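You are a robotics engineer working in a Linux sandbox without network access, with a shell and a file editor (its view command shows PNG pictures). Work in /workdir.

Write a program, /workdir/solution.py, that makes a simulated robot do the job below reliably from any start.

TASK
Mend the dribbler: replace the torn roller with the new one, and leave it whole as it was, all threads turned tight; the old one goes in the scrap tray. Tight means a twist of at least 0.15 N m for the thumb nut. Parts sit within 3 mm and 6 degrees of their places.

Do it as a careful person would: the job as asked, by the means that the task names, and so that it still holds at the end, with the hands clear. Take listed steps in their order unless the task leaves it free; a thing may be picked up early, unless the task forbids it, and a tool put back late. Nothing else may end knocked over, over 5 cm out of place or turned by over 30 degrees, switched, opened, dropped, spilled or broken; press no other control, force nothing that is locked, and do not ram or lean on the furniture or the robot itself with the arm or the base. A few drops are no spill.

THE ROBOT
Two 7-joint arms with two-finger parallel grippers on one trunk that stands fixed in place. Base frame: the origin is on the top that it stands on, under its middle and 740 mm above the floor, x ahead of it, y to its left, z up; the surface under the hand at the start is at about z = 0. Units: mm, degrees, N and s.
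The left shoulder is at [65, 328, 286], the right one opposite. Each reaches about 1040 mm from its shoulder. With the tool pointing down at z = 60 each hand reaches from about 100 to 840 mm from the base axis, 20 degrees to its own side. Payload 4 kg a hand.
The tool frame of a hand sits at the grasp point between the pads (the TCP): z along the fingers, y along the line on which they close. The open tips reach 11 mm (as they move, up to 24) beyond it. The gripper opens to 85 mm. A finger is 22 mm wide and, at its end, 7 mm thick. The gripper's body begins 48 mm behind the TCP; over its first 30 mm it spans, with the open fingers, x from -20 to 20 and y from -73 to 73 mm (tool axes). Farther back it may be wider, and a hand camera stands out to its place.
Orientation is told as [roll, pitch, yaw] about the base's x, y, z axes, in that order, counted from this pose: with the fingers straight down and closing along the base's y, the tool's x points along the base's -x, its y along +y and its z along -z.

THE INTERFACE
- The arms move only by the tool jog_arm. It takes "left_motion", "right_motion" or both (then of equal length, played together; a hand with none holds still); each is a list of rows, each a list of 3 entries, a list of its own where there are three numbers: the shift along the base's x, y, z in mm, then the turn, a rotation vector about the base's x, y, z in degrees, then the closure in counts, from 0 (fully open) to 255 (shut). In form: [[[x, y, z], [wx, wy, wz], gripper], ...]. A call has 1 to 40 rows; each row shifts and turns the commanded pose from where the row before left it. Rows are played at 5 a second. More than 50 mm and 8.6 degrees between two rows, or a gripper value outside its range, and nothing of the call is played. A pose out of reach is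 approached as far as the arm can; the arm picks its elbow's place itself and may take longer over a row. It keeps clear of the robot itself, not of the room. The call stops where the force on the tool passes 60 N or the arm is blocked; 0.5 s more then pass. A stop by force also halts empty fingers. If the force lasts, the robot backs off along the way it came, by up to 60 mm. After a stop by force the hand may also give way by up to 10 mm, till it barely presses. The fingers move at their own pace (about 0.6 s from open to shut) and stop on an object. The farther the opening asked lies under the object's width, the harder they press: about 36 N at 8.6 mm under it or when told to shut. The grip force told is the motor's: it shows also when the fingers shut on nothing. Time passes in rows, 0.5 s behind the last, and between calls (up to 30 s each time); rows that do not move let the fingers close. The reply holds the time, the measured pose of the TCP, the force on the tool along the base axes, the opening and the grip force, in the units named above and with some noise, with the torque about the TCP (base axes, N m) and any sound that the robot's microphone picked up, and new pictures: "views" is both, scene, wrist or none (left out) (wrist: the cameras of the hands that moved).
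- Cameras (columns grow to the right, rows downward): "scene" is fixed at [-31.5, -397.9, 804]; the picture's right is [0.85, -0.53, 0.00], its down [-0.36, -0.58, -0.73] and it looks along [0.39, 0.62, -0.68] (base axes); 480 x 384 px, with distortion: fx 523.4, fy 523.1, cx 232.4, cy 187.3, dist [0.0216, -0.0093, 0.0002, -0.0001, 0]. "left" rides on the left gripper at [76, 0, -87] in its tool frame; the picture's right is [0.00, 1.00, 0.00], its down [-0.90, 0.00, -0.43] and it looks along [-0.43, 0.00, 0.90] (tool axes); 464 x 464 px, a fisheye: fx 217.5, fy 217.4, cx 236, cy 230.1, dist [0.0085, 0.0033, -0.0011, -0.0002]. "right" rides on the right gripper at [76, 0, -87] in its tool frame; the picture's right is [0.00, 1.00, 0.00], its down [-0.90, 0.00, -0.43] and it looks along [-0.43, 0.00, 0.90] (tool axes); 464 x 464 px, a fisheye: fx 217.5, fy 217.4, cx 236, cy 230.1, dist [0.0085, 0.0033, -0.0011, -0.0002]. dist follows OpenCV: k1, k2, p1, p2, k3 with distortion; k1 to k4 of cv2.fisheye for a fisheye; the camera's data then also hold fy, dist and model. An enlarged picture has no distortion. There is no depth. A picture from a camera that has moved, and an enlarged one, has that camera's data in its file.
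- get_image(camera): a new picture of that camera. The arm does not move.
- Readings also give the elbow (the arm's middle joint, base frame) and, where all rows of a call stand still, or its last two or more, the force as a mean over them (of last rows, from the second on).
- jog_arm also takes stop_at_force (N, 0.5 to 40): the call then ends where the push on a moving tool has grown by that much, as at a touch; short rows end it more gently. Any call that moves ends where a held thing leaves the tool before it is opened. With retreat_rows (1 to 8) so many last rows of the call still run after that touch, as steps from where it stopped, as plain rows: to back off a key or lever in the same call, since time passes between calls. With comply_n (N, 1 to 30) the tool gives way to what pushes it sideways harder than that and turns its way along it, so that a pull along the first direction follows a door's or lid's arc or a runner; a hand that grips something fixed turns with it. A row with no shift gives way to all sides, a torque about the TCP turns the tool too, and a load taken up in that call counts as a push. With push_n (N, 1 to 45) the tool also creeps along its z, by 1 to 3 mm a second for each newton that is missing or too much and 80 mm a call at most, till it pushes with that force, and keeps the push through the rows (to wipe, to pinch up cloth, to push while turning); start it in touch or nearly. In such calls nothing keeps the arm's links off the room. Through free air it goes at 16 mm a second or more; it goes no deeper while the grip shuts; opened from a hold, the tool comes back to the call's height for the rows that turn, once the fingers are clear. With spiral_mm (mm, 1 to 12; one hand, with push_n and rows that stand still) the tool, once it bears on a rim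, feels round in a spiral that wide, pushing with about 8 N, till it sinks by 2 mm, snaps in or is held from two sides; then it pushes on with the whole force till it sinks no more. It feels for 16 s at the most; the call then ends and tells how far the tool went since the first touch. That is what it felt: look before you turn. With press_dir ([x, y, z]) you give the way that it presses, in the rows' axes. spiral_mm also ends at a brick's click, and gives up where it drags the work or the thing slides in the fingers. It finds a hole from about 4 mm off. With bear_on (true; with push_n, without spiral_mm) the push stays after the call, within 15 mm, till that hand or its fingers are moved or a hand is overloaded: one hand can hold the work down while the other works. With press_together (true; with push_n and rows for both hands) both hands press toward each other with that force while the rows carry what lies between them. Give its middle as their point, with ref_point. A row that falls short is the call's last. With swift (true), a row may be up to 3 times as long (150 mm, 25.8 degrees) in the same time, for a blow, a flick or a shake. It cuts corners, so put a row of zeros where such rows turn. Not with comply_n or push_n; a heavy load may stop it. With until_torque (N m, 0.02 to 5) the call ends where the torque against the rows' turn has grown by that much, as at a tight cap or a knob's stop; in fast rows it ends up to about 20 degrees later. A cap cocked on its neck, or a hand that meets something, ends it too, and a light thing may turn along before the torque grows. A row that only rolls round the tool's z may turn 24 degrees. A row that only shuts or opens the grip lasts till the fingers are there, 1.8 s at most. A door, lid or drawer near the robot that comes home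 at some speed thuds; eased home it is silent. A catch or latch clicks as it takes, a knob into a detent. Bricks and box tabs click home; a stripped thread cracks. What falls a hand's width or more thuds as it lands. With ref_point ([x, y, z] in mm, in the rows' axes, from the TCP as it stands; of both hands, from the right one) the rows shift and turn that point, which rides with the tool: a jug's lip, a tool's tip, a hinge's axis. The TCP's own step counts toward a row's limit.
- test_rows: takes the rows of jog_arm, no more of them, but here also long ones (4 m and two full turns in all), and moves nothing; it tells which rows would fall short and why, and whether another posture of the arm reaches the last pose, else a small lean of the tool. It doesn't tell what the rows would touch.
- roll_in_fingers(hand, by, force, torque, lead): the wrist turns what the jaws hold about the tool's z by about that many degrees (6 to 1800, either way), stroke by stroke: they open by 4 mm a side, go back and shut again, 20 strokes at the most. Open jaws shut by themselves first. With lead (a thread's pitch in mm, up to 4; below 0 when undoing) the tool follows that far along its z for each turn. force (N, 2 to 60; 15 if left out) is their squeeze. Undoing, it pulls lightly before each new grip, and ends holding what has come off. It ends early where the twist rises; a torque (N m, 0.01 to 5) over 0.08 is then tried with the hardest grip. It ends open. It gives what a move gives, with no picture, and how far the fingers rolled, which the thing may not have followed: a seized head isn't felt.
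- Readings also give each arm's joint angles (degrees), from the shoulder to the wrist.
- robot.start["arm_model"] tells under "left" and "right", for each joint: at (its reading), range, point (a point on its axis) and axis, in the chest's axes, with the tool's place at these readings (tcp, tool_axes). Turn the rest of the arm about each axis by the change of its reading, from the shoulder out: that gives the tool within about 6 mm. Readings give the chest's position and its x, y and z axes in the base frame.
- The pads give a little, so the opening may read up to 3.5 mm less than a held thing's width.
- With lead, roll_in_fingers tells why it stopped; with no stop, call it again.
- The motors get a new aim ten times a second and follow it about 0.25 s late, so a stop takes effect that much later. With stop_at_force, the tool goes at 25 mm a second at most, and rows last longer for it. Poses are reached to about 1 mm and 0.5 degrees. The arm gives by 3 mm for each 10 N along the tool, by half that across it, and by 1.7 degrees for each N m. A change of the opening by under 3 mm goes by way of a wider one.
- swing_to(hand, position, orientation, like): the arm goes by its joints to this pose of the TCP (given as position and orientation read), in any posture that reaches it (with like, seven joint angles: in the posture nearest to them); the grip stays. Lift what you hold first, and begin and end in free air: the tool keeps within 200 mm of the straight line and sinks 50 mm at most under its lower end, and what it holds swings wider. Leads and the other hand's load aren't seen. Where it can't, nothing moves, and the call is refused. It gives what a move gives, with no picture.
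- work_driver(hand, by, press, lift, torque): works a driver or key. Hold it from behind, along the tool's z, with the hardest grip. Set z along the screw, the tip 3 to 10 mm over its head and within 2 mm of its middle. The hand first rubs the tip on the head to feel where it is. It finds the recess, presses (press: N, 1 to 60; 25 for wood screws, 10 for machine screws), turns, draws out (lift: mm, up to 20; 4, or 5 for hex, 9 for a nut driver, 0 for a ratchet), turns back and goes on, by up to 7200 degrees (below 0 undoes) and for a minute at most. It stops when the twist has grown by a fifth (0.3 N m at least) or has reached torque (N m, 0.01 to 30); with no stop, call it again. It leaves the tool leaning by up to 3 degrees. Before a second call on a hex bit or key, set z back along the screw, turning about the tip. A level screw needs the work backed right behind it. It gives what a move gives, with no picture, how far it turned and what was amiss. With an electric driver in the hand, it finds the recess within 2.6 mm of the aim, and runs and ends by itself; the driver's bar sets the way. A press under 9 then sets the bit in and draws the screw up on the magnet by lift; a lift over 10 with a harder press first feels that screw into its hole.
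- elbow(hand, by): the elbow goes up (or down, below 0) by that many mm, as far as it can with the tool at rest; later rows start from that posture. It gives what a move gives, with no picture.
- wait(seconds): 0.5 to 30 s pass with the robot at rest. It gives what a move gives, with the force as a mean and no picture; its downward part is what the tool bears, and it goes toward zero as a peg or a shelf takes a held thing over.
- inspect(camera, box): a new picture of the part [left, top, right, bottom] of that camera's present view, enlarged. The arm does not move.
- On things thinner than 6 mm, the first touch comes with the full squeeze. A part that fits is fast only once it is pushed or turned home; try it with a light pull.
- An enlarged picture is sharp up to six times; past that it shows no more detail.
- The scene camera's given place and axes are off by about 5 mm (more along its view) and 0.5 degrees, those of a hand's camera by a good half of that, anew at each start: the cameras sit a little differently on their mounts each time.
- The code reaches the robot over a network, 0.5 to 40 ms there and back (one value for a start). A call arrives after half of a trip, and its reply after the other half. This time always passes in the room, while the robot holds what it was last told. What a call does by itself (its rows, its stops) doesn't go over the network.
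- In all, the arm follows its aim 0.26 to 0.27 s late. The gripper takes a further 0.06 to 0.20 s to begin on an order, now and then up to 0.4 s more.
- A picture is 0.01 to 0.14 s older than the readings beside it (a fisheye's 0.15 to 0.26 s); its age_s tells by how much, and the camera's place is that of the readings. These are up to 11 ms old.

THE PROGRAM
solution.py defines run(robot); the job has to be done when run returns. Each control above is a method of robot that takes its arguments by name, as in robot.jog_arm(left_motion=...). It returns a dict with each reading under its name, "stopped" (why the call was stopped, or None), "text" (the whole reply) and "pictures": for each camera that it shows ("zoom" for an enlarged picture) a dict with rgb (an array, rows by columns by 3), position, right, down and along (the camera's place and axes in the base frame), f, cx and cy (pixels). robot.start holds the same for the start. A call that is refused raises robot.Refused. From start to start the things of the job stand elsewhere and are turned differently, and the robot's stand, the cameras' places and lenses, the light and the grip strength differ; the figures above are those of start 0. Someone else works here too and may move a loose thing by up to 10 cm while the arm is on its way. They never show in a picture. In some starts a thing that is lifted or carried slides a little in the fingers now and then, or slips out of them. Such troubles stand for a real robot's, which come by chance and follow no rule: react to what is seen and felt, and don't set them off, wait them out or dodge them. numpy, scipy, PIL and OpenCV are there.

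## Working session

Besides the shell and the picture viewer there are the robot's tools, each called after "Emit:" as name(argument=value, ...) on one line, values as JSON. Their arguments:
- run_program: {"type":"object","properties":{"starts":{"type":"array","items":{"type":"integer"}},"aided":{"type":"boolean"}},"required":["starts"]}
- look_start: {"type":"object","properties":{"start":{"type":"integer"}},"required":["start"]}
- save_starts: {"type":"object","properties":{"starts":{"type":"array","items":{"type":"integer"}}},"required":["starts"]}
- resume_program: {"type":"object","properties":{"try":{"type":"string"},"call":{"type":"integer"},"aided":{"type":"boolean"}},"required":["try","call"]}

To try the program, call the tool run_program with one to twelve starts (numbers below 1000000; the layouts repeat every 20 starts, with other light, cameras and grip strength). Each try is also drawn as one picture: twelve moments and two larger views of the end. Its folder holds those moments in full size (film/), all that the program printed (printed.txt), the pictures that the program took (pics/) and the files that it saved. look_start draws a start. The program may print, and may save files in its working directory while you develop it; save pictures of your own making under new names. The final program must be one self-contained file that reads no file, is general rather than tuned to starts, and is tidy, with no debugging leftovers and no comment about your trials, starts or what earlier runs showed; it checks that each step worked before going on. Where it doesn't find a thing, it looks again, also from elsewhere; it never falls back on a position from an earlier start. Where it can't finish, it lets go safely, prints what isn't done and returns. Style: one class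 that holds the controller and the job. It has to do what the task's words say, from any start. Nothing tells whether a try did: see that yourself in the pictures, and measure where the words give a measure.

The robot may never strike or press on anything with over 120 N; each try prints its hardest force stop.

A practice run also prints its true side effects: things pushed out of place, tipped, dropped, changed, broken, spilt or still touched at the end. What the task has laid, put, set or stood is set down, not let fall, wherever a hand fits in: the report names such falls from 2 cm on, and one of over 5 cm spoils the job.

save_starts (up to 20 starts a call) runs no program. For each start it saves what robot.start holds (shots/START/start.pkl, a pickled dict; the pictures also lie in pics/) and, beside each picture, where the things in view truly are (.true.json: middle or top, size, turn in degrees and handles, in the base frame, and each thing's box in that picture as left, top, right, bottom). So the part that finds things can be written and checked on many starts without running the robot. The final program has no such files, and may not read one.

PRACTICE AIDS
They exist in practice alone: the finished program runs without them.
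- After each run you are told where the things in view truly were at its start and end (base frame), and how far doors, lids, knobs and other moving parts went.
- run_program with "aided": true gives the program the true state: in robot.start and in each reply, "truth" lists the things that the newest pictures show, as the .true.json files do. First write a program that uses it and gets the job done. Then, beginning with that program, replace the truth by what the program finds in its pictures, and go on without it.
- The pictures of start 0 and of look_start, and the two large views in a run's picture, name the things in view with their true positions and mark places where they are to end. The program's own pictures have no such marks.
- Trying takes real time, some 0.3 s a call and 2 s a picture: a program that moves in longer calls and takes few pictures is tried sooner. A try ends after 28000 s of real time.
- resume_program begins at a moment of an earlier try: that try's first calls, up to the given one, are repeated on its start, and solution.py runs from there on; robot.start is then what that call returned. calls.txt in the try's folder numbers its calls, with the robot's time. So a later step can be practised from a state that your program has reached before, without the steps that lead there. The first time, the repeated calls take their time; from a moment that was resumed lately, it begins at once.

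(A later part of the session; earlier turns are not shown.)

Emit:
run_program(starts=[1,4,5,7,8,9,11,13,14,15,16,18], aided=true)

```text
start 1: the program ran to its end; ended at 733 s after 372 calls; force stops 0; side effects: none; picture: runs/015_start1/film.png
truly, at the start (base frame, mm): new roller middle [228.0, 89.0, 9.0], turned 142.0 degrees; bearing bridge middle [360.0, 100.0, 58.0], turned -90.0 degrees; thumb nut middle [372.0, 146.0, 62.0], turned -90.0 degrees; thumb nut middle [372.0, 54.0, 62.0], turned -90.0 degrees; torn roller middle [349.0, 100.0, 40.0], turned -90.0 degrees; scrap top [445.0, -135.0, 4.0], turned -90.0 degrees; leaflet middle [560.0, 250.0, 133.0], turned -98.0 degrees; scrap tray middle [445.0, -135.0, 15.0], turned -90.0 degrees; roller rest middle [183.0, -25.0, 6.0], turned -99.0 degrees
truly, at the end (base frame, mm): new roller middle [349.0, 101.0, 40.0], turned -90.0 degrees; bearing bridge middle [361.0, 100.0, 58.0], turned -90.0 degrees; thumb nut middle [372.0, 146.0, 62.0], turned -136.0 degrees; thumb nut middle [372.0, 54.0, 62.0], turned -120.0 degrees; torn roller middle [442.0, -134.0, 13.0], turned -90.0 degrees; scrap top [445.0, -135.0, 4.0], turned -90.0 degrees; leaflet middle [560.0, 250.0, 133.0], turned -98.0 degrees; roller rest middle [183.0, -25.0, 6.0], turned -99.0 degrees; scrap tray middle [445.0, -135.0, 15.0], turned -90.0 degrees
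[199 t=388] Trying again: the bridge has moved.
[370 t=730] The dribbler is mended.
[372 t=733] end

start 4: the program ran to its end; ended at 719 s after 372 calls; force stops 0; side effects: none; picture: runs/015_start4/film.png
truly, at the start (base frame, mm): new roller middle [244.0, 30.0, 9.0], turned -95.0 degrees; bearing bridge middle [360.0, 100.0, 58.0], turned -90.0 degrees; thumb nut middle [372.0, 146.0, 62.0], turned -90.0 degrees; thumb nut middle [372.0, 54.0, 62.0], turned -90.0 degrees; torn roller middle [349.0, 100.0, 40.0], turned -90.0 degrees; scrap top [445.0, -135.0, 4.0], turned -90.0 degrees; scrap tray middle [445.0, -135.0, 15.0], turned -90.0 degrees; leaflet middle [552.0, 204.0, 133.0], turned -98.0 degrees; roller rest middle [300.0, -90.0, 6.0], turned -90.0 degrees
truly, at the end (base frame, mm): new roller middle [349.0, 101.0, 40.0], turned -90.0 degrees; bearing bridge middle [360.0, 101.0, 58.0], turned -90.0 degrees; thumb nut middle [372.0, 146.0, 62.0], turned -129.0 degrees; thumb nut middle [372.0, 54.0, 62.0], turned -138.0 degrees; torn roller middle [444.0, -133.0, 13.0], turned -90.0 degrees; scrap top [445.0, -135.0, 4.0], turned -90.0 degrees; leaflet middle [552.0, 204.0, 133.0], turned -98.0 degrees; roller rest middle [300.0, -90.0, 6.0], turned -90.0 degrees; scrap tray middle [445.0, -135.0, 15.0], turned -90.0 degrees
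[370 t=716] The dribbler is mended.
[372 t=719] end

start 5: the program ran to its end; ended at 570 s after 353 calls; force stops 0; side effects: none; picture: runs/015_start5/film.png
truly, at the start (base frame, mm): new roller middle [380.0, -40.0, 9.0], turned -10.0 degrees; bearing bridge middle [360.0, 100.0, 58.0], turned -90.0 degrees; thumb nut middle [372.0, 146.0, 62.0], turned -90.0 degrees; thumb nut middle [372.0, 54.0, 62.0], turned -90.0 degrees; torn roller middle [349.0, 100.0, 40.0], turned -90.0 degrees; scrap top [445.0, -135.0, 4.0], turned -90.0 degrees; scrap tray middle [445.0, -135.0, 15.0], turned -90.0 degrees; roller rest middle [300.0, -90.0, 6.0], turned -90.0 degrees; leaflet middle [522.0, 305.0, 133.0], turned -95.0 degrees
truly, at the end (base frame, mm): new roller middle [349.0, 101.0, 40.0], turned -90.0 degrees; bearing bridge middle [360.0, 101.0, 58.0], turned -90.0 degrees; thumb nut middle [372.0, 54.0, 67.0], turned -112.0 degrees; thumb nut middle [470.0, 10.0, 7.0], turned -84.0 degrees; torn roller middle [446.0, -136.0, 13.0], turned -90.0 degrees; scrap top [445.0, -135.0, 4.0], turned -90.0 degrees; roller rest middle [300.0, -90.0, 6.0], turned -90.0 degrees; leaflet middle [522.0, 305.0, 133.0], turned -95.0 degrees; scrap tray middle [445.0, -135.0, 15.0], turned -90.0 degrees
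[243 t=437] Trying again: the thumb nut did not lie as it should in the fingers.
[261 t=458] Trying again: the thumb nut slipped out of the fingers.
[286 t=501] Trying again: the hand did not get to [373.  54. 119.].
[299 t=514] Trying again: the thumb nut has moved.
[312 t=528] Trying again: the thumb nut has moved.
[325 t=542] Trying again: the thumb nut has moved.
[338 t=555] Trying again: the thumb nut has moved.
[351 t=568] Trying again: the thumb nut has moved.
[351 t=568] Stopped: the step failed every time. Not done: screw the first nut tight; screw the second nut tight.
[353 t=570] end

start 7: the program ran to its end; ended at 717 s after 369 calls; force stops 0; side effects: none; picture: runs/015_start7/film.png
truly, at the start (base frame, mm): new roller middle [204.0, -78.0, 9.0], turned 53.0 degrees; bearing bridge middle [360.0, 100.0, 58.0], turned -90.0 degrees; thumb nut middle [372.0, 146.0, 62.0], turned -90.0 degrees; thumb nut middle [372.0, 54.0, 62.0], turned -90.0 degrees; torn roller middle [349.0, 100.0, 40.0], turned -90.0 degrees; scrap top [445.0, -135.0, 4.0], turned -90.0 degrees; scrap tray middle [445.0, -135.0, 15.0], turned -90.0 degrees; leaflet middle [580.0, 276.0, 133.0], turned -80.0 degrees; roller rest middle [300.0, -90.0, 6.0], turned -90.0 degrees
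truly, at the end (base frame, mm): new roller middle [349.0, 100.0, 40.0], turned -90.0 degrees; bearing bridge middle [359.0, 100.0, 58.0], turned -90.0 degrees; thumb nut middle [372.0, 54.0, 62.0], turned -107.0 degrees; thumb nut middle [372.0, 146.0, 62.0], turned -121.0 degrees; torn roller middle [448.0, -136.0, 13.0], turned -90.0 degrees; scrap top [445.0, -135.0, 4.0], turned -90.0 degrees; leaflet middle [580.0, 276.0, 133.0], turned -80.0 degrees; roller rest middle [300.0, -90.0, 6.0], turned -90.0 degrees; scrap tray middle [445.0, -135.0, 15.0], turned -90.0 degrees
[367 t=714] The dribbler is mended.
[369 t=717] end

start 8: the program ran to its end; ended at 530 s after 274 calls; force stops 0; side effects: none; picture: runs/015_start8/film.png
truly, at the start (base frame, mm): new roller middle [428.0, 157.0, 9.0], turned -68.0 degrees; bearing bridge middle [360.0, 100.0, 58.0], turned -90.0 degrees; thumb nut middle [372.0, 146.0, 62.0], turned -90.0 degrees; thumb nut middle [372.0, 54.0, 62.0], turned -90.0 degrees; torn roller middle [349.0, 100.0, 40.0], turned -90.0 degrees; scrap top [445.0, -135.0, 4.0], turned -90.0 degrees; roller rest middle [300.0, -90.0, 6.0], turned -90.0 degrees; scrap tray middle [445.0, -135.0, 15.0], turned -90.0 degrees; leaflet middle [625.0, 126.0, 133.0], turned -89.0 degrees
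truly, at the end (base frame, mm): new roller middle [470.0, 327.0, 9.0], turned -10.0 degrees; bearing bridge middle [211.0, 40.0, 13.0], turned -90.0 degrees; thumb nut middle [241.0, 140.0, 7.0], turned -78.0 degrees; thumb nut middle [471.0, 60.0, 7.0], turned -84.0 degrees; torn roller middle [445.0, -135.0, 13.0], turned -90.0 degrees; scrap top [445.0, -135.0, 4.0], turned -90.0 degrees; leaflet middle [625.0, 126.0, 133.0], turned -89.0 degrees; roller rest middle [300.0, -90.0, 6.0], turned -90.0 degrees; scrap tray middle [445.0, -135.0, 15.0], turned -90.0 degrees
[129 t=284] Trying again: the bridge slipped out of the fingers.
[130 t=285] Trying again: the hand did not get to [359.  99. 119.].
[143 t=296] Trying again: the bridge has moved.
[223 t=414] Trying again: the new roller slipped out of the fingers.
[235 t=437] Trying again: the new roller has moved.
[242 t=455] Trying again: the hand did not get to [473. 321. 106.].
[248 t=470] Trying again: the hand did not get to [464. 326. 106.].
[254 t=484] Trying again: the hand did not get to [467. 327. 106.].
[260 t=499] Trying again: the hand did not get to [466. 324. 106.].
[266 t=513] Trying again: the hand did not get to [466. 324. 106.].
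[272 t=528] Trying again: the hand did not get to [465. 324. 106.].
[272 t=528] Stopped: the step failed every time. Not done: seat the new roller; put the bridge back; screw the first nut tight; screw the second nut tight.
[274 t=530] The hand could not be taken clear: the hand did not get to [460. 272. 250.].
[274 t=530] end

start 9: the program ran to its end; ended at 253 s after 134 calls; force stops 0; side effects: none; picture: runs/015_start9/film.png
truly, at the start (base frame, mm): new roller middle [207.0, 133.0, 9.0], turned 114.0 degrees; bearing bridge middle [360.0, 100.0, 58.0], turned -90.0 degrees; thumb nut middle [372.0, 146.0, 62.0], turned -90.0 degrees; thumb nut middle [372.0, 54.0, 62.0], turned -90.0 degrees; scrap top [445.0, -135.0, 4.0], turned -90.0 degrees; scrap tray middle [445.0, -135.0, 15.0], turned -90.0 degrees; leaflet middle [535.0, 278.0, 133.0], turned -91.0 degrees; roller rest middle [300.0, -90.0, 6.0], turned -90.0 degrees
truly, at the end (base frame, mm): new roller middle [207.0, 133.0, 9.0], turned 114.0 degrees; bearing bridge middle [360.0, 100.0, 58.0], turned -90.0 degrees; thumb nut middle [372.0, 146.0, 62.0], turned -90.0 degrees; thumb nut middle [305.0, 640.0, 12.0], turned -94.0 degrees; scrap top [445.0, -135.0, 4.0], turned -90.0 degrees
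[59 t=134] Trying again: the thumb nut slipped out of the fingers.
[70 t=149] Trying again: the thumb nut is not where it was.
[79 t=165] Trying again: the thumb nut is not where it was.
[90 t=182] Trying again: the thumb nut is not where it was.
[101 t=199] Trying again: the thumb nut is not where it was.
[112 t=216] Trying again: the thumb nut is not where it was.
[123 t=233] Trying again: the thumb nut is not where it was.
[132 t=249] Trying again: the thumb nut is not where it was.
[132 t=249] Stopped: the step failed every time. Not done: take the first nut off; take the second nut off; take the bridge off; put the torn roller in the scrap tray; seat the new roller; put the bridge back; screw the first nut tight; screw the second nut tight.
[134 t=253] end

start 11: the program ran to its end; ended at 731 s after 373 calls; force stops 0; side effects: none; picture: runs/015_start11/film.png
truly, at the start (base frame, mm): new roller middle [461.0, -8.0, 9.0], turned -95.0 degrees; bearing bridge middle [360.0, 100.0, 58.0], turned -90.0 degrees; thumb nut middle [372.0, 146.0, 62.0], turned -90.0 degrees; thumb nut middle [372.0, 54.0, 62.0], turned -90.0 degrees; torn roller middle [349.0, 100.0, 40.0], turned -90.0 degrees; scrap top [173.0, -97.0, 4.0], turned 91.0 degrees; roller rest middle [300.0, -90.0, 6.0], turned -90.0 degrees; leaflet middle [615.0, 177.0, 133.0], turned -88.0 degrees; scrap tray middle [173.0, -97.0, 15.0], turned 91.0 degrees
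truly, at the end (base frame, mm): new roller middle [349.0, 100.0, 40.0], turned -90.0 degrees; bearing bridge middle [360.0, 100.0, 58.0], turned -90.0 degrees; thumb nut middle [372.0, 146.0, 62.0], turned -111.0 degrees; thumb nut middle [372.0, 54.0, 62.0], turned -120.0 degrees; torn roller middle [171.0, -97.0, 13.0], turned -89.0 degrees; scrap top [173.0, -97.0, 4.0], turned 91.0 degrees; leaflet middle [615.0, 177.0, 133.0], turned -88.0 degrees; roller rest middle [300.0, -90.0, 6.0], turned -90.0 degrees; scrap tray middle [173.0, -97.0, 15.0], turned 91.0 degrees
[230 t=437] Trying again: the thumb nut has moved.
[371 t=729] The dribbler is mended.
[373 t=731] end

start 13: the program ran to its end; ended at 742 s after 387 calls; force stops 0; side effects: none; picture: runs/015_start13/film.png
truly, at the start (base frame, mm): new roller middle [326.0, -30.0, 9.0], turned -179.0 degrees; bearing bridge middle [360.0, 100.0, 58.0], turned -90.0 degrees; thumb nut middle [372.0, 146.0, 62.0], turned -90.0 degrees; thumb nut middle [372.0, 54.0, 62.0], turned -90.0 degrees; torn roller middle [349.0, 100.0, 40.0], turned -90.0 degrees; scrap top [445.0, -135.0, 4.0], turned -90.0 degrees; leaflet middle [585.0, 185.0, 133.0], turned -85.0 degrees; scrap tray middle [445.0, -135.0, 15.0], turned -90.0 degrees; roller rest middle [300.0, -90.0, 6.0], turned -90.0 degrees
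truly, at the end (base frame, mm): new roller middle [349.0, 101.0, 40.0], turned -90.0 degrees; bearing bridge middle [360.0, 101.0, 58.0], turned -90.0 degrees; thumb nut middle [372.0, 146.0, 62.0], turned -122.0 degrees; thumb nut middle [372.0, 54.0, 62.0], turned -126.0 degrees; torn roller middle [443.0, -135.0, 13.0], turned -90.0 degrees; scrap top [445.0, -135.0, 4.0], turned -90.0 degrees; leaflet middle [585.0, 185.0, 133.0], turned -85.0 degrees; roller rest middle [300.0, -90.0, 6.0], turned -90.0 degrees; scrap tray middle [445.0, -135.0, 15.0], turned -90.0 degrees
[385 t=739] The dribbler is mended.
[387 t=742] end

start 14: the program ran to its end; ended at 747 s after 366 calls; force stops 0; side effects: none; picture: runs/015_start14/film.png
truly, at the start (base frame, mm): new roller middle [200.0, -131.0, 9.0], turned -42.0 degrees; bearing bridge middle [360.0, 100.0, 58.0], turned -90.0 degrees; thumb nut middle [372.0, 146.0, 62.0], turned -90.0 degrees; thumb nut middle [372.0, 54.0, 62.0], turned -90.0 degrees; scrap top [445.0, -135.0, 4.0], turned -90.0 degrees; scrap tray middle [445.0, -135.0, 15.0], turned -90.0 degrees; leaflet middle [534.0, 188.0, 133.0], turned -80.0 degrees; roller rest middle [300.0, -90.0, 6.0], turned -90.0 degrees
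truly, at the end (base frame, mm): new roller middle [349.0, 100.0, 40.0], turned -90.0 degrees; bearing bridge middle [360.0, 99.0, 58.0], turned -89.0 degrees; thumb nut middle [372.0, 54.0, 62.0], turned -127.0 degrees; thumb nut middle [372.0, 146.0, 62.0], turned -117.0 degrees; torn roller middle [445.0, -134.0, 13.0], turned -90.0 degrees; scrap top [445.0, -135.0, 4.0], turned -90.0 degrees; leaflet middle [534.0, 188.0, 133.0], turned -80.0 degrees; roller rest middle [300.0, -90.0, 6.0], turned -90.0 degrees; scrap tray middle [445.0, -135.0, 15.0], turned -90.0 degrees
[364 t=744] The dribbler is mended.
[366 t=747] end

start 15: the program ran to its end; ended at 703 s after 356 calls; force stops 0; side effects: none; picture: runs/015_start15/film.png
truly, at the start (base frame, mm): new roller middle [179.0, 10.0, 9.0], turned -148.0 degrees; bearing bridge middle [360.0, 100.0, 58.0], turned -90.0 degrees; thumb nut middle [372.0, 146.0, 62.0], turned -90.0 degrees; thumb nut middle [372.0, 54.0, 62.0], turned -90.0 degrees; torn roller middle [349.0, 100.0, 40.0], turned -90.0 degrees; scrap top [445.0, -135.0, 4.0], turned -90.0 degrees; scrap tray middle [445.0, -135.0, 15.0], turned -90.0 degrees; leaflet middle [578.0, 297.0, 133.0], turned -89.0 degrees; roller rest middle [300.0, -90.0, 6.0], turned -90.0 degrees
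truly, at the end (base frame, mm): new roller middle [349.0, 101.0, 40.0], turned -90.0 degrees; bearing bridge middle [360.0, 101.0, 58.0], turned -90.0 degrees; thumb nut middle [372.0, 146.0, 62.0], turned -126.0 degrees; thumb nut middle [372.0, 54.0, 62.0], turned -108.0 degrees; torn roller middle [444.0, -134.0, 13.0], turned -90.0 degrees; scrap top [445.0, -135.0, 4.0], turned -90.0 degrees; leaflet middle [578.0, 297.0, 133.0], turned -89.0 degrees; roller rest middle [300.0, -90.0, 6.0], turned -90.0 degrees; scrap tray middle [445.0, -135.0, 15.0], turned -90.0 degrees
[354 t=701] The dribbler is mended.
[356 t=703] end

start 16: the program ran to its end; ended at 706 s after 355 calls; force stops 0; side effects: none; picture: runs/015_start16/film.png
truly, at the start (base frame, mm): new roller middle [395.0, -17.0, 9.0], turned -176.0 degrees; bearing bridge middle [360.0, 100.0, 58.0], turned -90.0 degrees; thumb nut middle [372.0, 146.0, 62.0], turned -90.0 degrees; thumb nut middle [372.0, 54.0, 62.0], turned -90.0 degrees; torn roller middle [349.0, 100.0, 40.0], turned -90.0 degrees; scrap top [445.0, -135.0, 4.0], turned -90.0 degrees; scrap tray middle [445.0, -135.0, 15.0], turned -90.0 degrees; leaflet middle [621.0, 119.0, 133.0], turned -90.0 degrees; roller rest middle [300.0, -90.0, 6.0], turned -90.0 degrees
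truly, at the end (base frame, mm): new roller middle [349.0, 101.0, 40.0], turned -90.0 degrees; bearing bridge middle [361.0, 100.0, 58.0], turned -90.0 degrees; thumb nut middle [372.0, 146.0, 62.0], turned -104.0 degrees; thumb nut middle [372.0, 54.0, 62.0], turned -117.0 degrees; scrap top [445.0, -135.0, 4.0], turned -90.0 degrees; leaflet middle [621.0, 119.0, 133.0], turned -90.0 degrees; roller rest middle [300.0, -90.0, 6.0], turned -90.0 degrees; scrap tray middle [445.0, -135.0, 15.0], turned -90.0 degrees
[353 t=703] The dribbler is mended.
[355 t=706] end

start 18: the program ran to its end; ended at 791 s after 407 calls; force stops 0; side effects: none; picture: runs/015_start18/film.png
truly, at the start (base frame, mm): new roller middle [169.0, -132.0, 9.0], turned 106.0 degrees; bearing bridge middle [360.0, 100.0, 58.0], turned -90.0 degrees; thumb nut middle [372.0, 146.0, 62.0], turned -90.0 degrees; thumb nut middle [372.0, 54.0, 62.0], turned -90.0 degrees; torn roller middle [349.0, 100.0, 40.0], turned -90.0 degrees; scrap top [445.0, -135.0, 4.0], turned -90.0 degrees; leaflet middle [567.0, 242.0, 133.0], turned -97.0 degrees; roller rest middle [300.0, -90.0, 6.0], turned -90.0 degrees; scrap tray middle [445.0, -135.0, 15.0], turned -90.0 degrees
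truly, at the end (base frame, mm): new roller middle [349.0, 101.0, 40.0], turned -90.0 degrees; bearing bridge middle [360.0, 101.0, 58.0], turned -90.0 degrees; thumb nut middle [372.0, 54.0, 62.0], turned -132.0 degrees; thumb nut middle [372.0, 146.0, 62.0], turned -117.0 degrees; torn roller middle [445.0, -134.0, 13.0], turned -90.0 degrees; scrap top [445.0, -135.0, 4.0], turned -90.0 degrees; leaflet middle [567.0, 242.0, 133.0], turned -97.0 degrees; roller rest middle [300.0, -90.0, 6.0], turned -90.0 degrees; scrap tray middle [445.0, -135.0, 15.0], turned -90.0 degrees
[172 t=347] Trying again: the hand did not get to [ 169. -133.   58.].
[191 t=383] Trying again: the hand did not get to [ 169. -132.   57.].
[405 t=788] The dribbler is mended.
[407 t=791] end
```

```bash
cd /workdir; awk '/#52 /,/#72 /' runs/015_start9/log.txt | cut -c1-230; echo ======; awk '/#236 /,/#300 /' runs/015_start5/log.txt | cut -c1-230
```

```text
  #52 119 1r  [372.1, 53.9, 87.5] [0.2, -0.2, -8.3] F [2.4, 0.5, 0.2] M [0.06, -0.09, -0.02] w 23.2 j7 76.8 ez 518 
  #53 123 16r  [372.2, 53.8, 87.0] [0.0, 0.1, 111.4] F [-0.1, 0.5, 0.2] M [0.02, 0.0, 0.04] w 31.6 j7 -76.2 ez 530 
  #54 124 1r  [372.2, 53.8, 87.0] [0.0, 0.0, 111.4] F [-0.27, 0.09, -0.04] M [0.03, 0.01, -0.03] w 23.1 j7 -76.2 ez 530 
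  #55 128 13r  [371.5, 53.7, 87.7] [0.1, -0.1, -8.6] F [0.7, -1.3, 1.2] M [0.01, -0.04, 0.02] w 23.1 j7 76.4 ez 514 
  #56 129 4r  [371.4, 54.0, 92.5] [0.0, -0.1, -8.6] F [0.02, 0.32, -0.01] M [0.0, 0.0, 0.0] w 23.1 j7 76.6 ez 517 
  #57 130 1r  [371.4, 54.2, 87.8] [0.1, -0.2, -8.6] F [0.5, 1.1, -0.8] M [0.01, -0.06, 0.03] w 23.1 j7 76.3 ez 516 
 > park
  > free_place
   = [240.   30.   27.5] [ 0.    0.   -8.61]
  #58 132 3r  [371.3, 55.3, 119.1] [0.1, -0.2, -8.6] F [0.1, 0.3, -0.2] M [0.01, -0.02, -0.06] w 23.1 j7 78.3 ez 531 
  #59 134 6r  [238.5, 30.0, 119.1] [0.1, -0.4, -8.6] F [0.4, -0.1, -0.5] M [0.02, -0.01, 0.0] w 0.1 j7 58.8 ez 576 stopped in row 6 (right hand): the held thing left the tool; the commanded pose is now the measured one
 !! Trying again: the thumb nut slipped out of the fingers.
 > fetch thumb nut None
  > survey 40 -50 0
   #60 136 7r  [398.3, 49.2, 329.6] [0.1, 0.2, 0.1] F [0.7, 0.5, 1.0] M [0.0, 0.01, -0.01] w 85.4 j7 100.9 ez 590 
   #61 138 0r {'hand': 'right', 'by': 300} [398.2, 48.9, 329.4] [0.1, 0.1, 0.1] F [0.2, 0.7, 0.0] M [0.0, -0.01, -0.02] w 85.4 j7 121.6 ez 650 
      >> right hand out of reach, approached as far as the arm can: row 1
   #62 get_image {'camera': 'right'}
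  > spot_part . thumb nut [238.5  30.  119.1] [ 0.1 -0.4 -8.6]
  > survey 40 -190 0
   #63 140 5r  [400.8, -91.9, 327.8] [0.2, 0.1, 0.1] F [-0.7, -0.2, -0.3] M [0.01, -0.01, 0.01] w 85.4 j7 137.1 ez 687 
   #64 get_image {'camera': 'right'}
  > spot_part . thumb nut [238.5  30.  119.1] [ 0.1 -0.4 -8.6]
   = [ 559.8  -547.98    0.  ] [  0.   0. 180.]
  > plan_grasp thumb nut [ 559.8  -547.98    0.  ] [  0.   0. 180.] None
   = [ 559.8  -547.98   27.5 ] [   0.    0. -150.] 36
  > locate thumb nut . [ 559.8  -547.98  107.5 ] [   0.    0. -150.]
   #65 146 20r  [590.1, -596.9, 107.7] [-0.1, 0.0, -149.9] F [-1.2, 0.0, 0.0] M [-0.01, 0.0, -0.03] w 36.2 j7 64.4 ez 564 
   #66 147 2r  [590.1, -596.6, 107.9] [-0.1, 0.0, -149.8] F [0.0, 0.28, 0.22] M [-0.01, 0.0, -0.04] w 36.2 j7 64.5 ez 561 
   #67 inspect {'camera': 'right', 'box': [48, 154, 207, 313]}
   #68 148 3r  [560.6, -548.3, 106.6] [-0.1, 0.0, -149.8] F [0.4, -0.3, -0.4] M [0.0, 0.01, 0.0] w 36.2 j7 63.2 ez 590 
   #69 149 2r  [560.6, -548.6, 106.4] [-0.1, 0.0, -149.8] F [0.06, -0.1, 0.08] M [0.0, -0.01, -0.03] w 36.2 j7 63.2 ez 590 
   #70 inspect {'camera': 'right', 'box': [98, 151, 265, 318]}
      fit [ -7.52   0.49 -15.78   0.8   -0.31  -0.38] 0.07
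      fit [ -5.62   0.24 -17.34   0.08  -0.91  -3.19] 0.07
      fit [ -5.12  -1.12 -13.19  -0.21  -2.44 -16.46] 0.08
      fit [ -3.42 -14.69 -16.3    3.54  -0.12   1.9 ] 0.07
      fit [ -3.43 -14.81 -12.83   1.47   0.07   1.83] 0.05
      fit [-12.44 -14.87  -9.98   2.58  -1.99  -0.05] 0.07
      fit [0. 0. 0. 0. 0. 0.] 0.0
      fit [0. 0. 0. 0. 0. 0.] 0.0
      fit [0. 0. 0. 0. 0. 0.] 0.0
      fit [0. 0. 0. 0. 0. 0.] 0.0
      fit [0. 0. 0. 0. 0. 0.] 0.0
      fit [0. 0. 0. 0. 0. 0.] 0.0
      fit [0. 0. 0. 0. 0. 0.] 0.0
      fit [0. 0. 0. 0. 0. 0.] 0.0
      fit [0. 0. 0. 0. 0. 0.] 0.0
 !! Trying again: the thumb nut is not where it was.
 > fetch thumb nut None
  > survey 40 -50 0
   #71 152 2r  [560.9, -548.5, 117.9] [-0.1, 0.0, -149.8] F [0.2, 0.1, 0.5] M [0.0, 0.0, 0.04] w 36.2 j7 62.9 ez 595 
   #72 156 20r  [400.5, 48.6, 329.3] [-0.1, -0.1, -0.3] F [0.3, 0.0, 0.8] M [0.01, 0.01, -0.03] w 85.1 j7 121.4 ez 650 
======
    #236 inspect {'camera': 'right', 'box': [190, 224, 280, 314]}
       fit [-5.38  0.18  5.09 -0.03 -6.84 -0.05] 0.35
       fit [-3.9   2.48  3.48  0.03  8.66 -0.05] 0.07
       fit [-8.18 -6.66  9.35 -0.05 17.57  0.1 ] 0.28
    > park
     > free_place
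      = [238.1   50.44  26.12] [  0.29   0.1  -16.99]
     #237 429 6r  [237.5, 51.8, 118.5] [0.3, 0.1, -17.0] F [0.6, 0.9, -0.6] M [0.0, 0.03, 0.02] w 23.6 j7 89.7 ez 652 
     #238 430 2r  [237.7, 51.9, 118.3] [0.3, 0.1, -17.0] F [0.14, -0.1, -0.53] M [-0.01, 0.02, 0.01] w 23.6 j7 89.7 ez 652 
     #239 inspect {'camera': 'right', 'box': [189, 163, 279, 253]}
     > lay [238.1   50.44  26.12] [  0.29   0.1  -16.99]
      #240 432 5r  [237.7, 51.7, 43.2] [0.2, 0.1, -17.0] F [0.4, 0.3, -0.6] M [-0.02, 0.0, -0.02] w 23.6 j7 86.7 ez 619 
      #241 434 12r {'stop_at_force': 3.0} [237.5, 50.2, 26.6] [0.2, 0.1, -17.0] F [-0.4, -0.7, 0.4] M [0.02, 0.01, 0.08] w 23.6 j7 86.0 ez 607 stopped in row 9 (right hand): the force on the tool changed by as much as was asked; t
      #242 435 1r  [237.5, 50.2, 26.6] [0.2, 0.1, -17.0] F [-0.36, -0.08, -0.18] M [-0.01, -0.01, 0.03] w 36.4 j7 86.0 ez 607 
      #243 437 5r  [235.6, 49.4, 69.8] [0.3, 0.1, -17.0] F [0.0, 0.2, -0.1] M [0.0, -0.01, -0.03] w 36.4 j7 86.8 ez 633 
 !! Trying again: the thumb nut did not lie as it should in the fingers.
 > screw_on 0
  > put_nut_on [371.99  53.83  55.  ] [ 0.    0.   -0.03]
   > fetch thumb nut None
    > survey 40 -50 0
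     #244 438 4r  [237.8, 50.6, 130.8] [0.3, 0.1, -17.0] F [0.3, -0.6, 0.4] M [0.0, -0.01, -0.01] w 36.4 j7 88.8 ez 655 
     #245 440 7r  [402.1, 53.0, 327.7] [0.1, 0.0, 0.2] F [-0.6, 0.7, -0.1] M [-0.01, -0.01, 0.0] w 85.2 j7 125.3 ez 655 
     #246 get_image {'camera': 'right'}
    > spot_part . thumb nut [237.14  49.9   71.24] [  0.22   0.1  -17.  ]
     = [241.94  48.11   0.  ] [ 0.  0. 90.]
    > plan_grasp thumb nut [241.94  48.11   0.  ] [ 0.  0. 90.] None
     = [241.94  48.11  27.5 ] [ 0.  0. -0.] 36
    > locate thumb nut . [241.94  48.11 107.5 ] [ 0.  0. -0.]
     #247 442 7r  [240.3, 101.9, 132.3] [-0.2, 0.1, 0.1] F [-0.5, 0.8, -0.6] M [-0.02, 0.0, 0.0] w 35.7 j7 101.6 ez 634 
     #248 443 2r  [240.4, 101.8, 132.4] [-0.1, 0.1, 0.1] F [0.12, 0.03, -0.06] M [0.01, 0.02, 0.0] w 35.7 j7 101.6 ez 638 
     #249 inspect {'camera': 'right', 'box': [126, 180, 224, 278]}
     #250 444 3r  [242.4, 48.9, 109.0] [0.0, 0.1, 0.1] F [-0.2, -0.3, 0.8] M [-0.03, 0.04, 0.0] w 35.7 j7 102.9 ez 648 
     #251 446 2r  [242.3, 49.0, 108.7] [-0.1, 0.1, 0.1] F [0.02, -0.03, 0.12] M [0.0, 0.02, 0.05] w 35.7 j7 102.9 ez 648 
     #252 inspect {'camera': 'right', 'box': [180, 185, 291, 296]}
        fit [-2.52  2.14  0.37  0.14  0.11  1.52] 0.97
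        fit [  2.06   8.16   3.19 -13.43 -28.62  28.25] 0.57
        fit [-2.46 -4.85  0.36  0.26 -0.12 -8.5 ] 0.96
     = [239.41  50.25   0.37] [ 0.11 -0.14 91.52]
        TRUTH thumb nut [239.0, 50.0, 7.0] -97.0 0
        TRUTH thumb nut [470.0, 10.0, 7.0] -84.0 0
    > plan_grasp thumb nut [239.41  50.25   0.37] [ 0.11 -0.14 91.52] None
     = [239.47  50.19  27.87] [0.14 0.11 1.52] 36
    #253 447 2r  [239.4, 51.1, 99.0] [0.3, 0.4, 1.6] F [-0.4, 0.1, -0.3] M [0.01, 0.0, -0.01] w 35.7 j7 103.7 ez 641 
    #254 448 2r  [240.3, 53.5, 71.2] [0.1, 0.0, 1.6] F [-0.3, 0.0, 0.0] M [0.02, 0.04, -0.01] w 35.7 j7 101.7 ez 628 
    #255 449 2r  [240.4, 53.5, 71.5] [0.1, 0.0, 1.6] F [-0.18, 0.22, -0.15] M [-0.02, 0.0, -0.01] w 35.7 j7 101.7 ez 628 
    #256 inspect {'camera': 'right', 'box': [186, 186, 276, 276]}
       fit [-0.11 -0.12  0.    0.    0.   -1.02] 0.85
    > take thumb nut [239.41  50.25   0.37] [ 0.11 -0.14 91.52] [239.47  50.19  27.87] [0.14 0.11 1.52]
     #257 451 9r {'stop_at_force': 4} [240.1, 48.7, 27.8] [0.1, 0.0, 1.5] F [-0.7, -0.4, 0.3] M [0.0, 0.01, 0.01] w 35.7 j7 100.7 ez 607 
     #258 452 1r  [240.1, 48.8, 27.9] [0.1, 0.0, 1.6] F [-0.14, -0.03, 0.48] M [0.03, 0.0, -0.05] w 23.6 j7 100.7 ez 611 
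     #259 454 6r {'stop_at_force': 15} [240.8, 50.0, 52.4] [0.1, 0.0, 1.5] F [-0.2, -0.9, -0.7] M [-0.01, -0.01, -0.02] w 23.6 j7 101.6 ez 621 
   #260 456 4r  [240.4, 50.7, 117.0] [0.1, 0.0, 1.5] F [0.2, 0.8, 0.1] M [0.02, 0.0, 0.0] w 23.6 j7 103.9 ez 649 
   #261 458 6r  [372.2, 50.7, 118.2] [0.0, 0.1, -11.9] F [-0.8, -0.1, 0.1] M [0.0, 0.01, 0.04] w 0.1 j7 107.9 ez 618 stopped in row 6 (right hand): the held thing left the tool; the commanded pose is now the measured one
      >> heard: thud
 !! Trying again: the thumb nut slipped out of the fingers.
 > screw_on 0
  > put_nut_on [371.99  53.83  55.  ] [ 0.    0.   -0.03]
   > fetch thumb nut None
    > survey 40 -50 0
     #262 458 2r  [372.5, 49.6, 128.3] [0.0, 0.1, -11.9] F [0.8, -0.1, -0.5] M [0.03, 0.03, -0.02] w 0.1 j7 108.2 ez 624 
     #263 460 6r  [399.0, 50.2, 331.2] [0.0, 0.3, -0.1] F [-0.7, 0.0, -0.8] M [0.03, -0.01, 0.01] w 85.1 j7 124.1 ez 656 
     #264 get_image {'camera': 'right'}
    > spot_part . thumb nut [372.2  50.7 118.2] [ -0.    0.1 -11.9]
     = [279.04  51.     0.  ] [  0.   0. 180.]
    > plan_grasp thumb nut [279.04  51.     0.  ] [  0.   0. 180.] None
     = [279.04  51.    27.5 ] [ 0.  0. -0.] 36
    > locate thumb nut . [279.04  51.   107.5 ] [ 0.  0. -0.]
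     #265 463 7r  [276.7, 106.6, 129.1] [0.0, 0.2, -0.3] F [0.2, -0.4, -0.2] M [0.03, -0.03, 0.0] w 35.7 j7 104.0 ez 624 
     #266 464 2r  [277.1, 106.6, 129.6] [0.0, 0.2, -0.3] F [-0.07, 0.25, -0.36] M [0.01, -0.02, -0.01] w 35.7 j7 104.1 ez 626 
     #267 inspect {'camera': 'right', 'box': [125, 182, 217, 275]}
     #268 465 3r  [279.4, 52.2, 117.6] [0.1, 0.2, -0.3] F [0.5, -0.3, -0.1] M [-0.02, -0.01, -0.02] w 35.7 j7 107.2 ez 643 
     #269 466 2r  [279.4, 52.5, 117.6] [0.0, 0.2, -0.3] F [0.02, -0.07, -0.32] M [0.0, 0.04, -0.03] w 35.7 j7 107.2 ez 640 
     #270 inspect {'camera': 'right', 'box': [183, 182, 283, 282]}
        fit [ 0.58 -0.15  1.34 -0.24 -0.01  0.23] 0.99
        fit [-6.46 -0.12  1.38 -0.11  0.1  17.  ] 0.98
        fit [  7.56  -0.15   1.37  -0.19  -0.05 -22.55] 0.97
     = [279.62  50.85   1.34] [   0.24    0.01 -179.77]
        TRUTH thumb nut [280.0, 51.0, 7.0] -99.0 0
        TRUTH thumb nut [470.0, 10.0, 7.0] -84.0 0
    > plan_grasp thumb nut [279.62  50.85   1.34] [   0.24    0.01 -179.77] None
     = [279.61  50.96  28.84] [-0.24 -0.01  0.23] 36
    #271 467 2r  [280.0, 52.2, 118.7] [-0.3, -0.1, 0.2] F [0.2, 0.3, 0.2] M [-0.01, -0.01, 0.0] w 35.7 j7 107.2 ez 643 
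    #272 468 3r  [279.5, 50.7, 69.5] [-0.3, -0.1, 0.2] F [0.4, -0.4, 0.9] M [-0.03, 0.01, 0.02] w 35.7 j7 104.8 ez 620 
    #273 469 2r  [279.7, 50.8, 69.9] [-0.3, -0.1, 0.2] F [-0.05, -0.21, 0.0] M [0.0, 0.0, -0.01] w 35.7 j7 104.8 ez 622 
    #274 inspect {'camera': 'right', 'box': [191, 188, 281, 278]}
       fit [-0.38 -0.08  0.    0.    0.   -1.21] 0.94
    > take thumb nut [279.62  50.85   1.34] [   0.24    0.01 -179.77] [279.61  50.96  28.84] [-0.24 -0.01  0.23]
     #275 472 9r {'stop_at_force': 4} [279.9, 51.2, 30.3] [-0.3, -0.1, 0.2] F [-0.5, 0.1, 0.6] M [0.01, -0.04, -0.01] w 35.7 j7 103.0 ez 598 
     #276 473 1r  [280.0, 51.3, 30.2] [-0.3, -0.1, 0.2] F [-0.05, -0.07, 0.14] M [0.0, -0.04, -0.01] w 23.7 j7 102.9 ez 600 
     #277 474 5r {'stop_at_force': 15} [280.5, 50.0, 55.6] [-0.3, -0.1, 0.2] F [-0.5, 0.3, -0.5] M [-0.01, 0.02, -0.02] w 23.7 j7 103.9 ez 613 
   #278 476 4r  [280.4, 51.7, 121.8] [-0.3, -0.1, 0.2] F [-0.6, 0.0, 0.2] M [0.01, 0.03, -0.02] w 23.7 j7 107.3 ez 644 
   #279 477 5r  [371.3, 55.2, 119.4] [0.1, 0.2, -8.7] F [0.0, 0.4, 0.2] M [0.02, 0.0, -0.05] w 23.7 j7 109.5 ez 616 
   > measure_load
    #280 478 2r  [371.3, 55.2, 119.3] [0.1, 0.2, -8.7] F [0.06, -0.07, -0.4] M [-0.01, -0.03, -0.02] w 23.7 j7 109.5 ez 618 
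    #281 inspect {'camera': 'right', 'box': [190, 218, 280, 308]}
       fit [-0.01  0.24  1.02  0.01 -0.24 -0.  ] 0.65
       fit [ -2.44   0.96   2.32   0.01 -18.19  -0.01] 0.1
       fit [ -2.8    1.52  -4.59   0.01 -13.11   0.01] 0.08
    held [ 0.43  0.24 29.87] [  0.05   0.15 179.97] world [370.82  55.57  89.43] [ -0.15  -0.05 171.33]
       TRUTH thumb nut [371.0, 55.0, 96.0] -108.0 1
       TRUTH thumb nut [470.0, 10.0, 7.0] -84.0 0
   #282 479 3r  [371.9, 55.1, 103.1] [0.1, 0.2, -8.7] F [0.2, -0.8, 1.0] M [0.03, 0.03, 0.0] w 23.7 j7 109.0 ez 614 
   #283 481 12r {'stop_at_force': 3.0} [372.8, 54.2, 97.0] [0.0, 0.2, -8.7] F [-0.2, 0.0, -1.1] M [0.0, 0.03, 0.0] w 23.7 j7 108.9 ez 607 stopped in row 7 (right hand): the force on the tool changed by as much as was asked; the co
   #284 499 5r {'push_n': 8, 'spiral_mm': 4} [372.6, 53.8, 88.3] [0.5, 0.1, -7.6] F [-0.42, -0.75, 7.02] M [0.02, 0.02, 0.04] w 23.1 j7 108.6 ez 609 
   #285 500 1r  [372.6, 53.7, 88.2] [0.5, 0.1, -7.7] F [-0.05, 0.0, -0.03] M [0.02, -0.03, -0.03] w 31.4 j7 108.4 ez 609 
  > straddle [371.99  53.83  55.  ] [ 0.    0.   -0.03] 5.0
   #286 501 3r  [371.1, 51.2, 111.4] [0.1, 0.3, -7.7] F [-0.2, 0.0, 0.2] M [-0.02, -0.03, 0.01] w 31.4 j7 109.1 ez 615 
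 !! Trying again: the hand did not get to [373.  54. 119.].
 > screw_on 0
  > put_nut_on [371.99  53.83  55.  ] [ 0.    0.   -0.03]
   > fetch thumb nut None
    > survey 40 -50 0
     #287 502 2r  [369.7, 51.9, 131.9] [0.1, 0.3, -7.7] F [0.7, -0.9, 0.3] M [0.03, -0.01, -0.02] w 31.4 j7 109.5 ez 625 
     #288 504 6r  [398.5, 49.7, 326.9] [0.2, -0.1, 0.1] F [0.3, 0.0, 0.6] M [-0.02, 0.03, 0.02] w 85.2 j7 122.7 ez 655 
     #289 get_image {'camera': 'right'}
    > spot_part . thumb nut [371.1  51.2 111.4] [ 0.1  0.3 -7.7]
     = [380.16  52.15   0.  ] [ 0.    0.   71.56]
    > plan_grasp thumb nut [380.16  52.15   0.  ] [ 0.    0.   71.56] None
     = [380.16  52.15  27.5 ] [  0.     0.   -48.44] 36
    > locate thumb nut . [380.16  52.15 107.5 ] [  0.     0.   -48.44]
     #290 507 8r  [421.7, 88.2, 180.3] [-0.4, -0.1, -48.2] F [-0.1, 0.4, 1.3] M [0.02, 0.02, -0.02] w 36.5 j7 77.1 ez 610 
     #291 508 2r  [421.8, 88.2, 180.5] [-0.3, 0.0, -48.2] F [-0.01, -0.12, -0.38] M [0.01, -0.01, 0.02] w 36.5 j7 77.1 ez 610 
     #292 inspect {'camera': 'right', 'box': [136, 155, 226, 245]}
     #293 509 3r  [381.5, 52.9, 181.7] [-0.3, 0.0, -48.2] F [0.0, -0.6, 0.1] M [0.02, 0.0, 0.01] w 36.5 j7 75.6 ez 639 
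     #294 510 2r  [381.7, 53.1, 181.5] [-0.4, 0.0, -48.2] F [-0.02, 0.04, 0.08] M [0.01, -0.01, 0.0] w 36.5 j7 75.6 ez 636 
     #295 inspect {'camera': 'right', 'box': [185, 155, 275, 245]}
        fit [-5.7   7.7  38.36  1.42  3.48 -1.58] 0.06
        fit [  8.57 -11.41  13.34 -45.05 -44.04  -5.3 ] 0.17
        fit [  5.42  -8.37 -21.19   1.3    0.53  -0.09] 0.07
        fit [-3.17  3.48 19.89 -7.4   3.1  -0.75] 0.06
        fit [  9.4  -10.84   2.08 -50.39 -28.68  -1.38] 0.18
        fit [  1.16  -0.4   13.01   2.48   3.56 -10.  ] 0.06
        fit [  7.38 -16.83 -14.27 -44.9   -6.41  -1.99] 0.19
        fit [ -0.31   4.38  31.11 -19.15  -5.4    5.39] 0.66
        fit [ -5.41   3.95  23.1  -11.99   9.78  -3.5 ] 0.11
     = [373.62  49.72  61.11] [-10.7   16.87  75.42]
        TRUTH thumb nut [372.0, 54.0, 67.0] -112.0 0
        TRUTH thumb nut [470.0, 10.0, 7.0] -84.0 0
    > plan_grasp thumb nut [373.62  49.72  61.11] [-10.7   16.87  75.42] None
     = [370.65  58.6   86.97] [ -9.81 -17.4  -41.49] 36
    #296 512 4r  [363.8, 81.8, 153.2] [-9.9, -17.6, -41.7] F [0.5, 0.5, 0.0] M [0.01, 0.0, 0.0] w 36.5 j7 66.6 ez 585 
    #297 513 2r  [366.4, 73.0, 127.7] [-9.9, -17.5, -41.7] F [-0.1, -0.3, 0.2] M [-0.01, 0.01, 0.0] w 36.5 j7 65.8 ez 578 
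    #298 514 2r  [366.4, 73.0, 127.8] [-9.9, -17.5, -41.7] F [0.22, 0.01, -0.02] M [-0.01, 0.0, -0.02] w 36.5 j7 65.8 ez 578 
    #299 inspect {'camera': 'right', 'box': [190, 187, 280, 277]}
       fit [-1.25  2.67  0.    0.   -0.    2.12] 0.3
 !! Trying again: the thumb nut has moved.
 > screw_on 0
  > put_nut_on [371.99  53.83  55.  ] [ 0.    0.   -0.03]
   > fetch thumb nut None
    > survey 40 -50 0
     #300 516 2r  [366.1, 72.7, 131.4] [-9.9, -17.5, -41.7] F [1.0, 0.2, 0.5] M [0.0, 0.06, -0.02] w 36.5 j7 65.9 ez 580 
```

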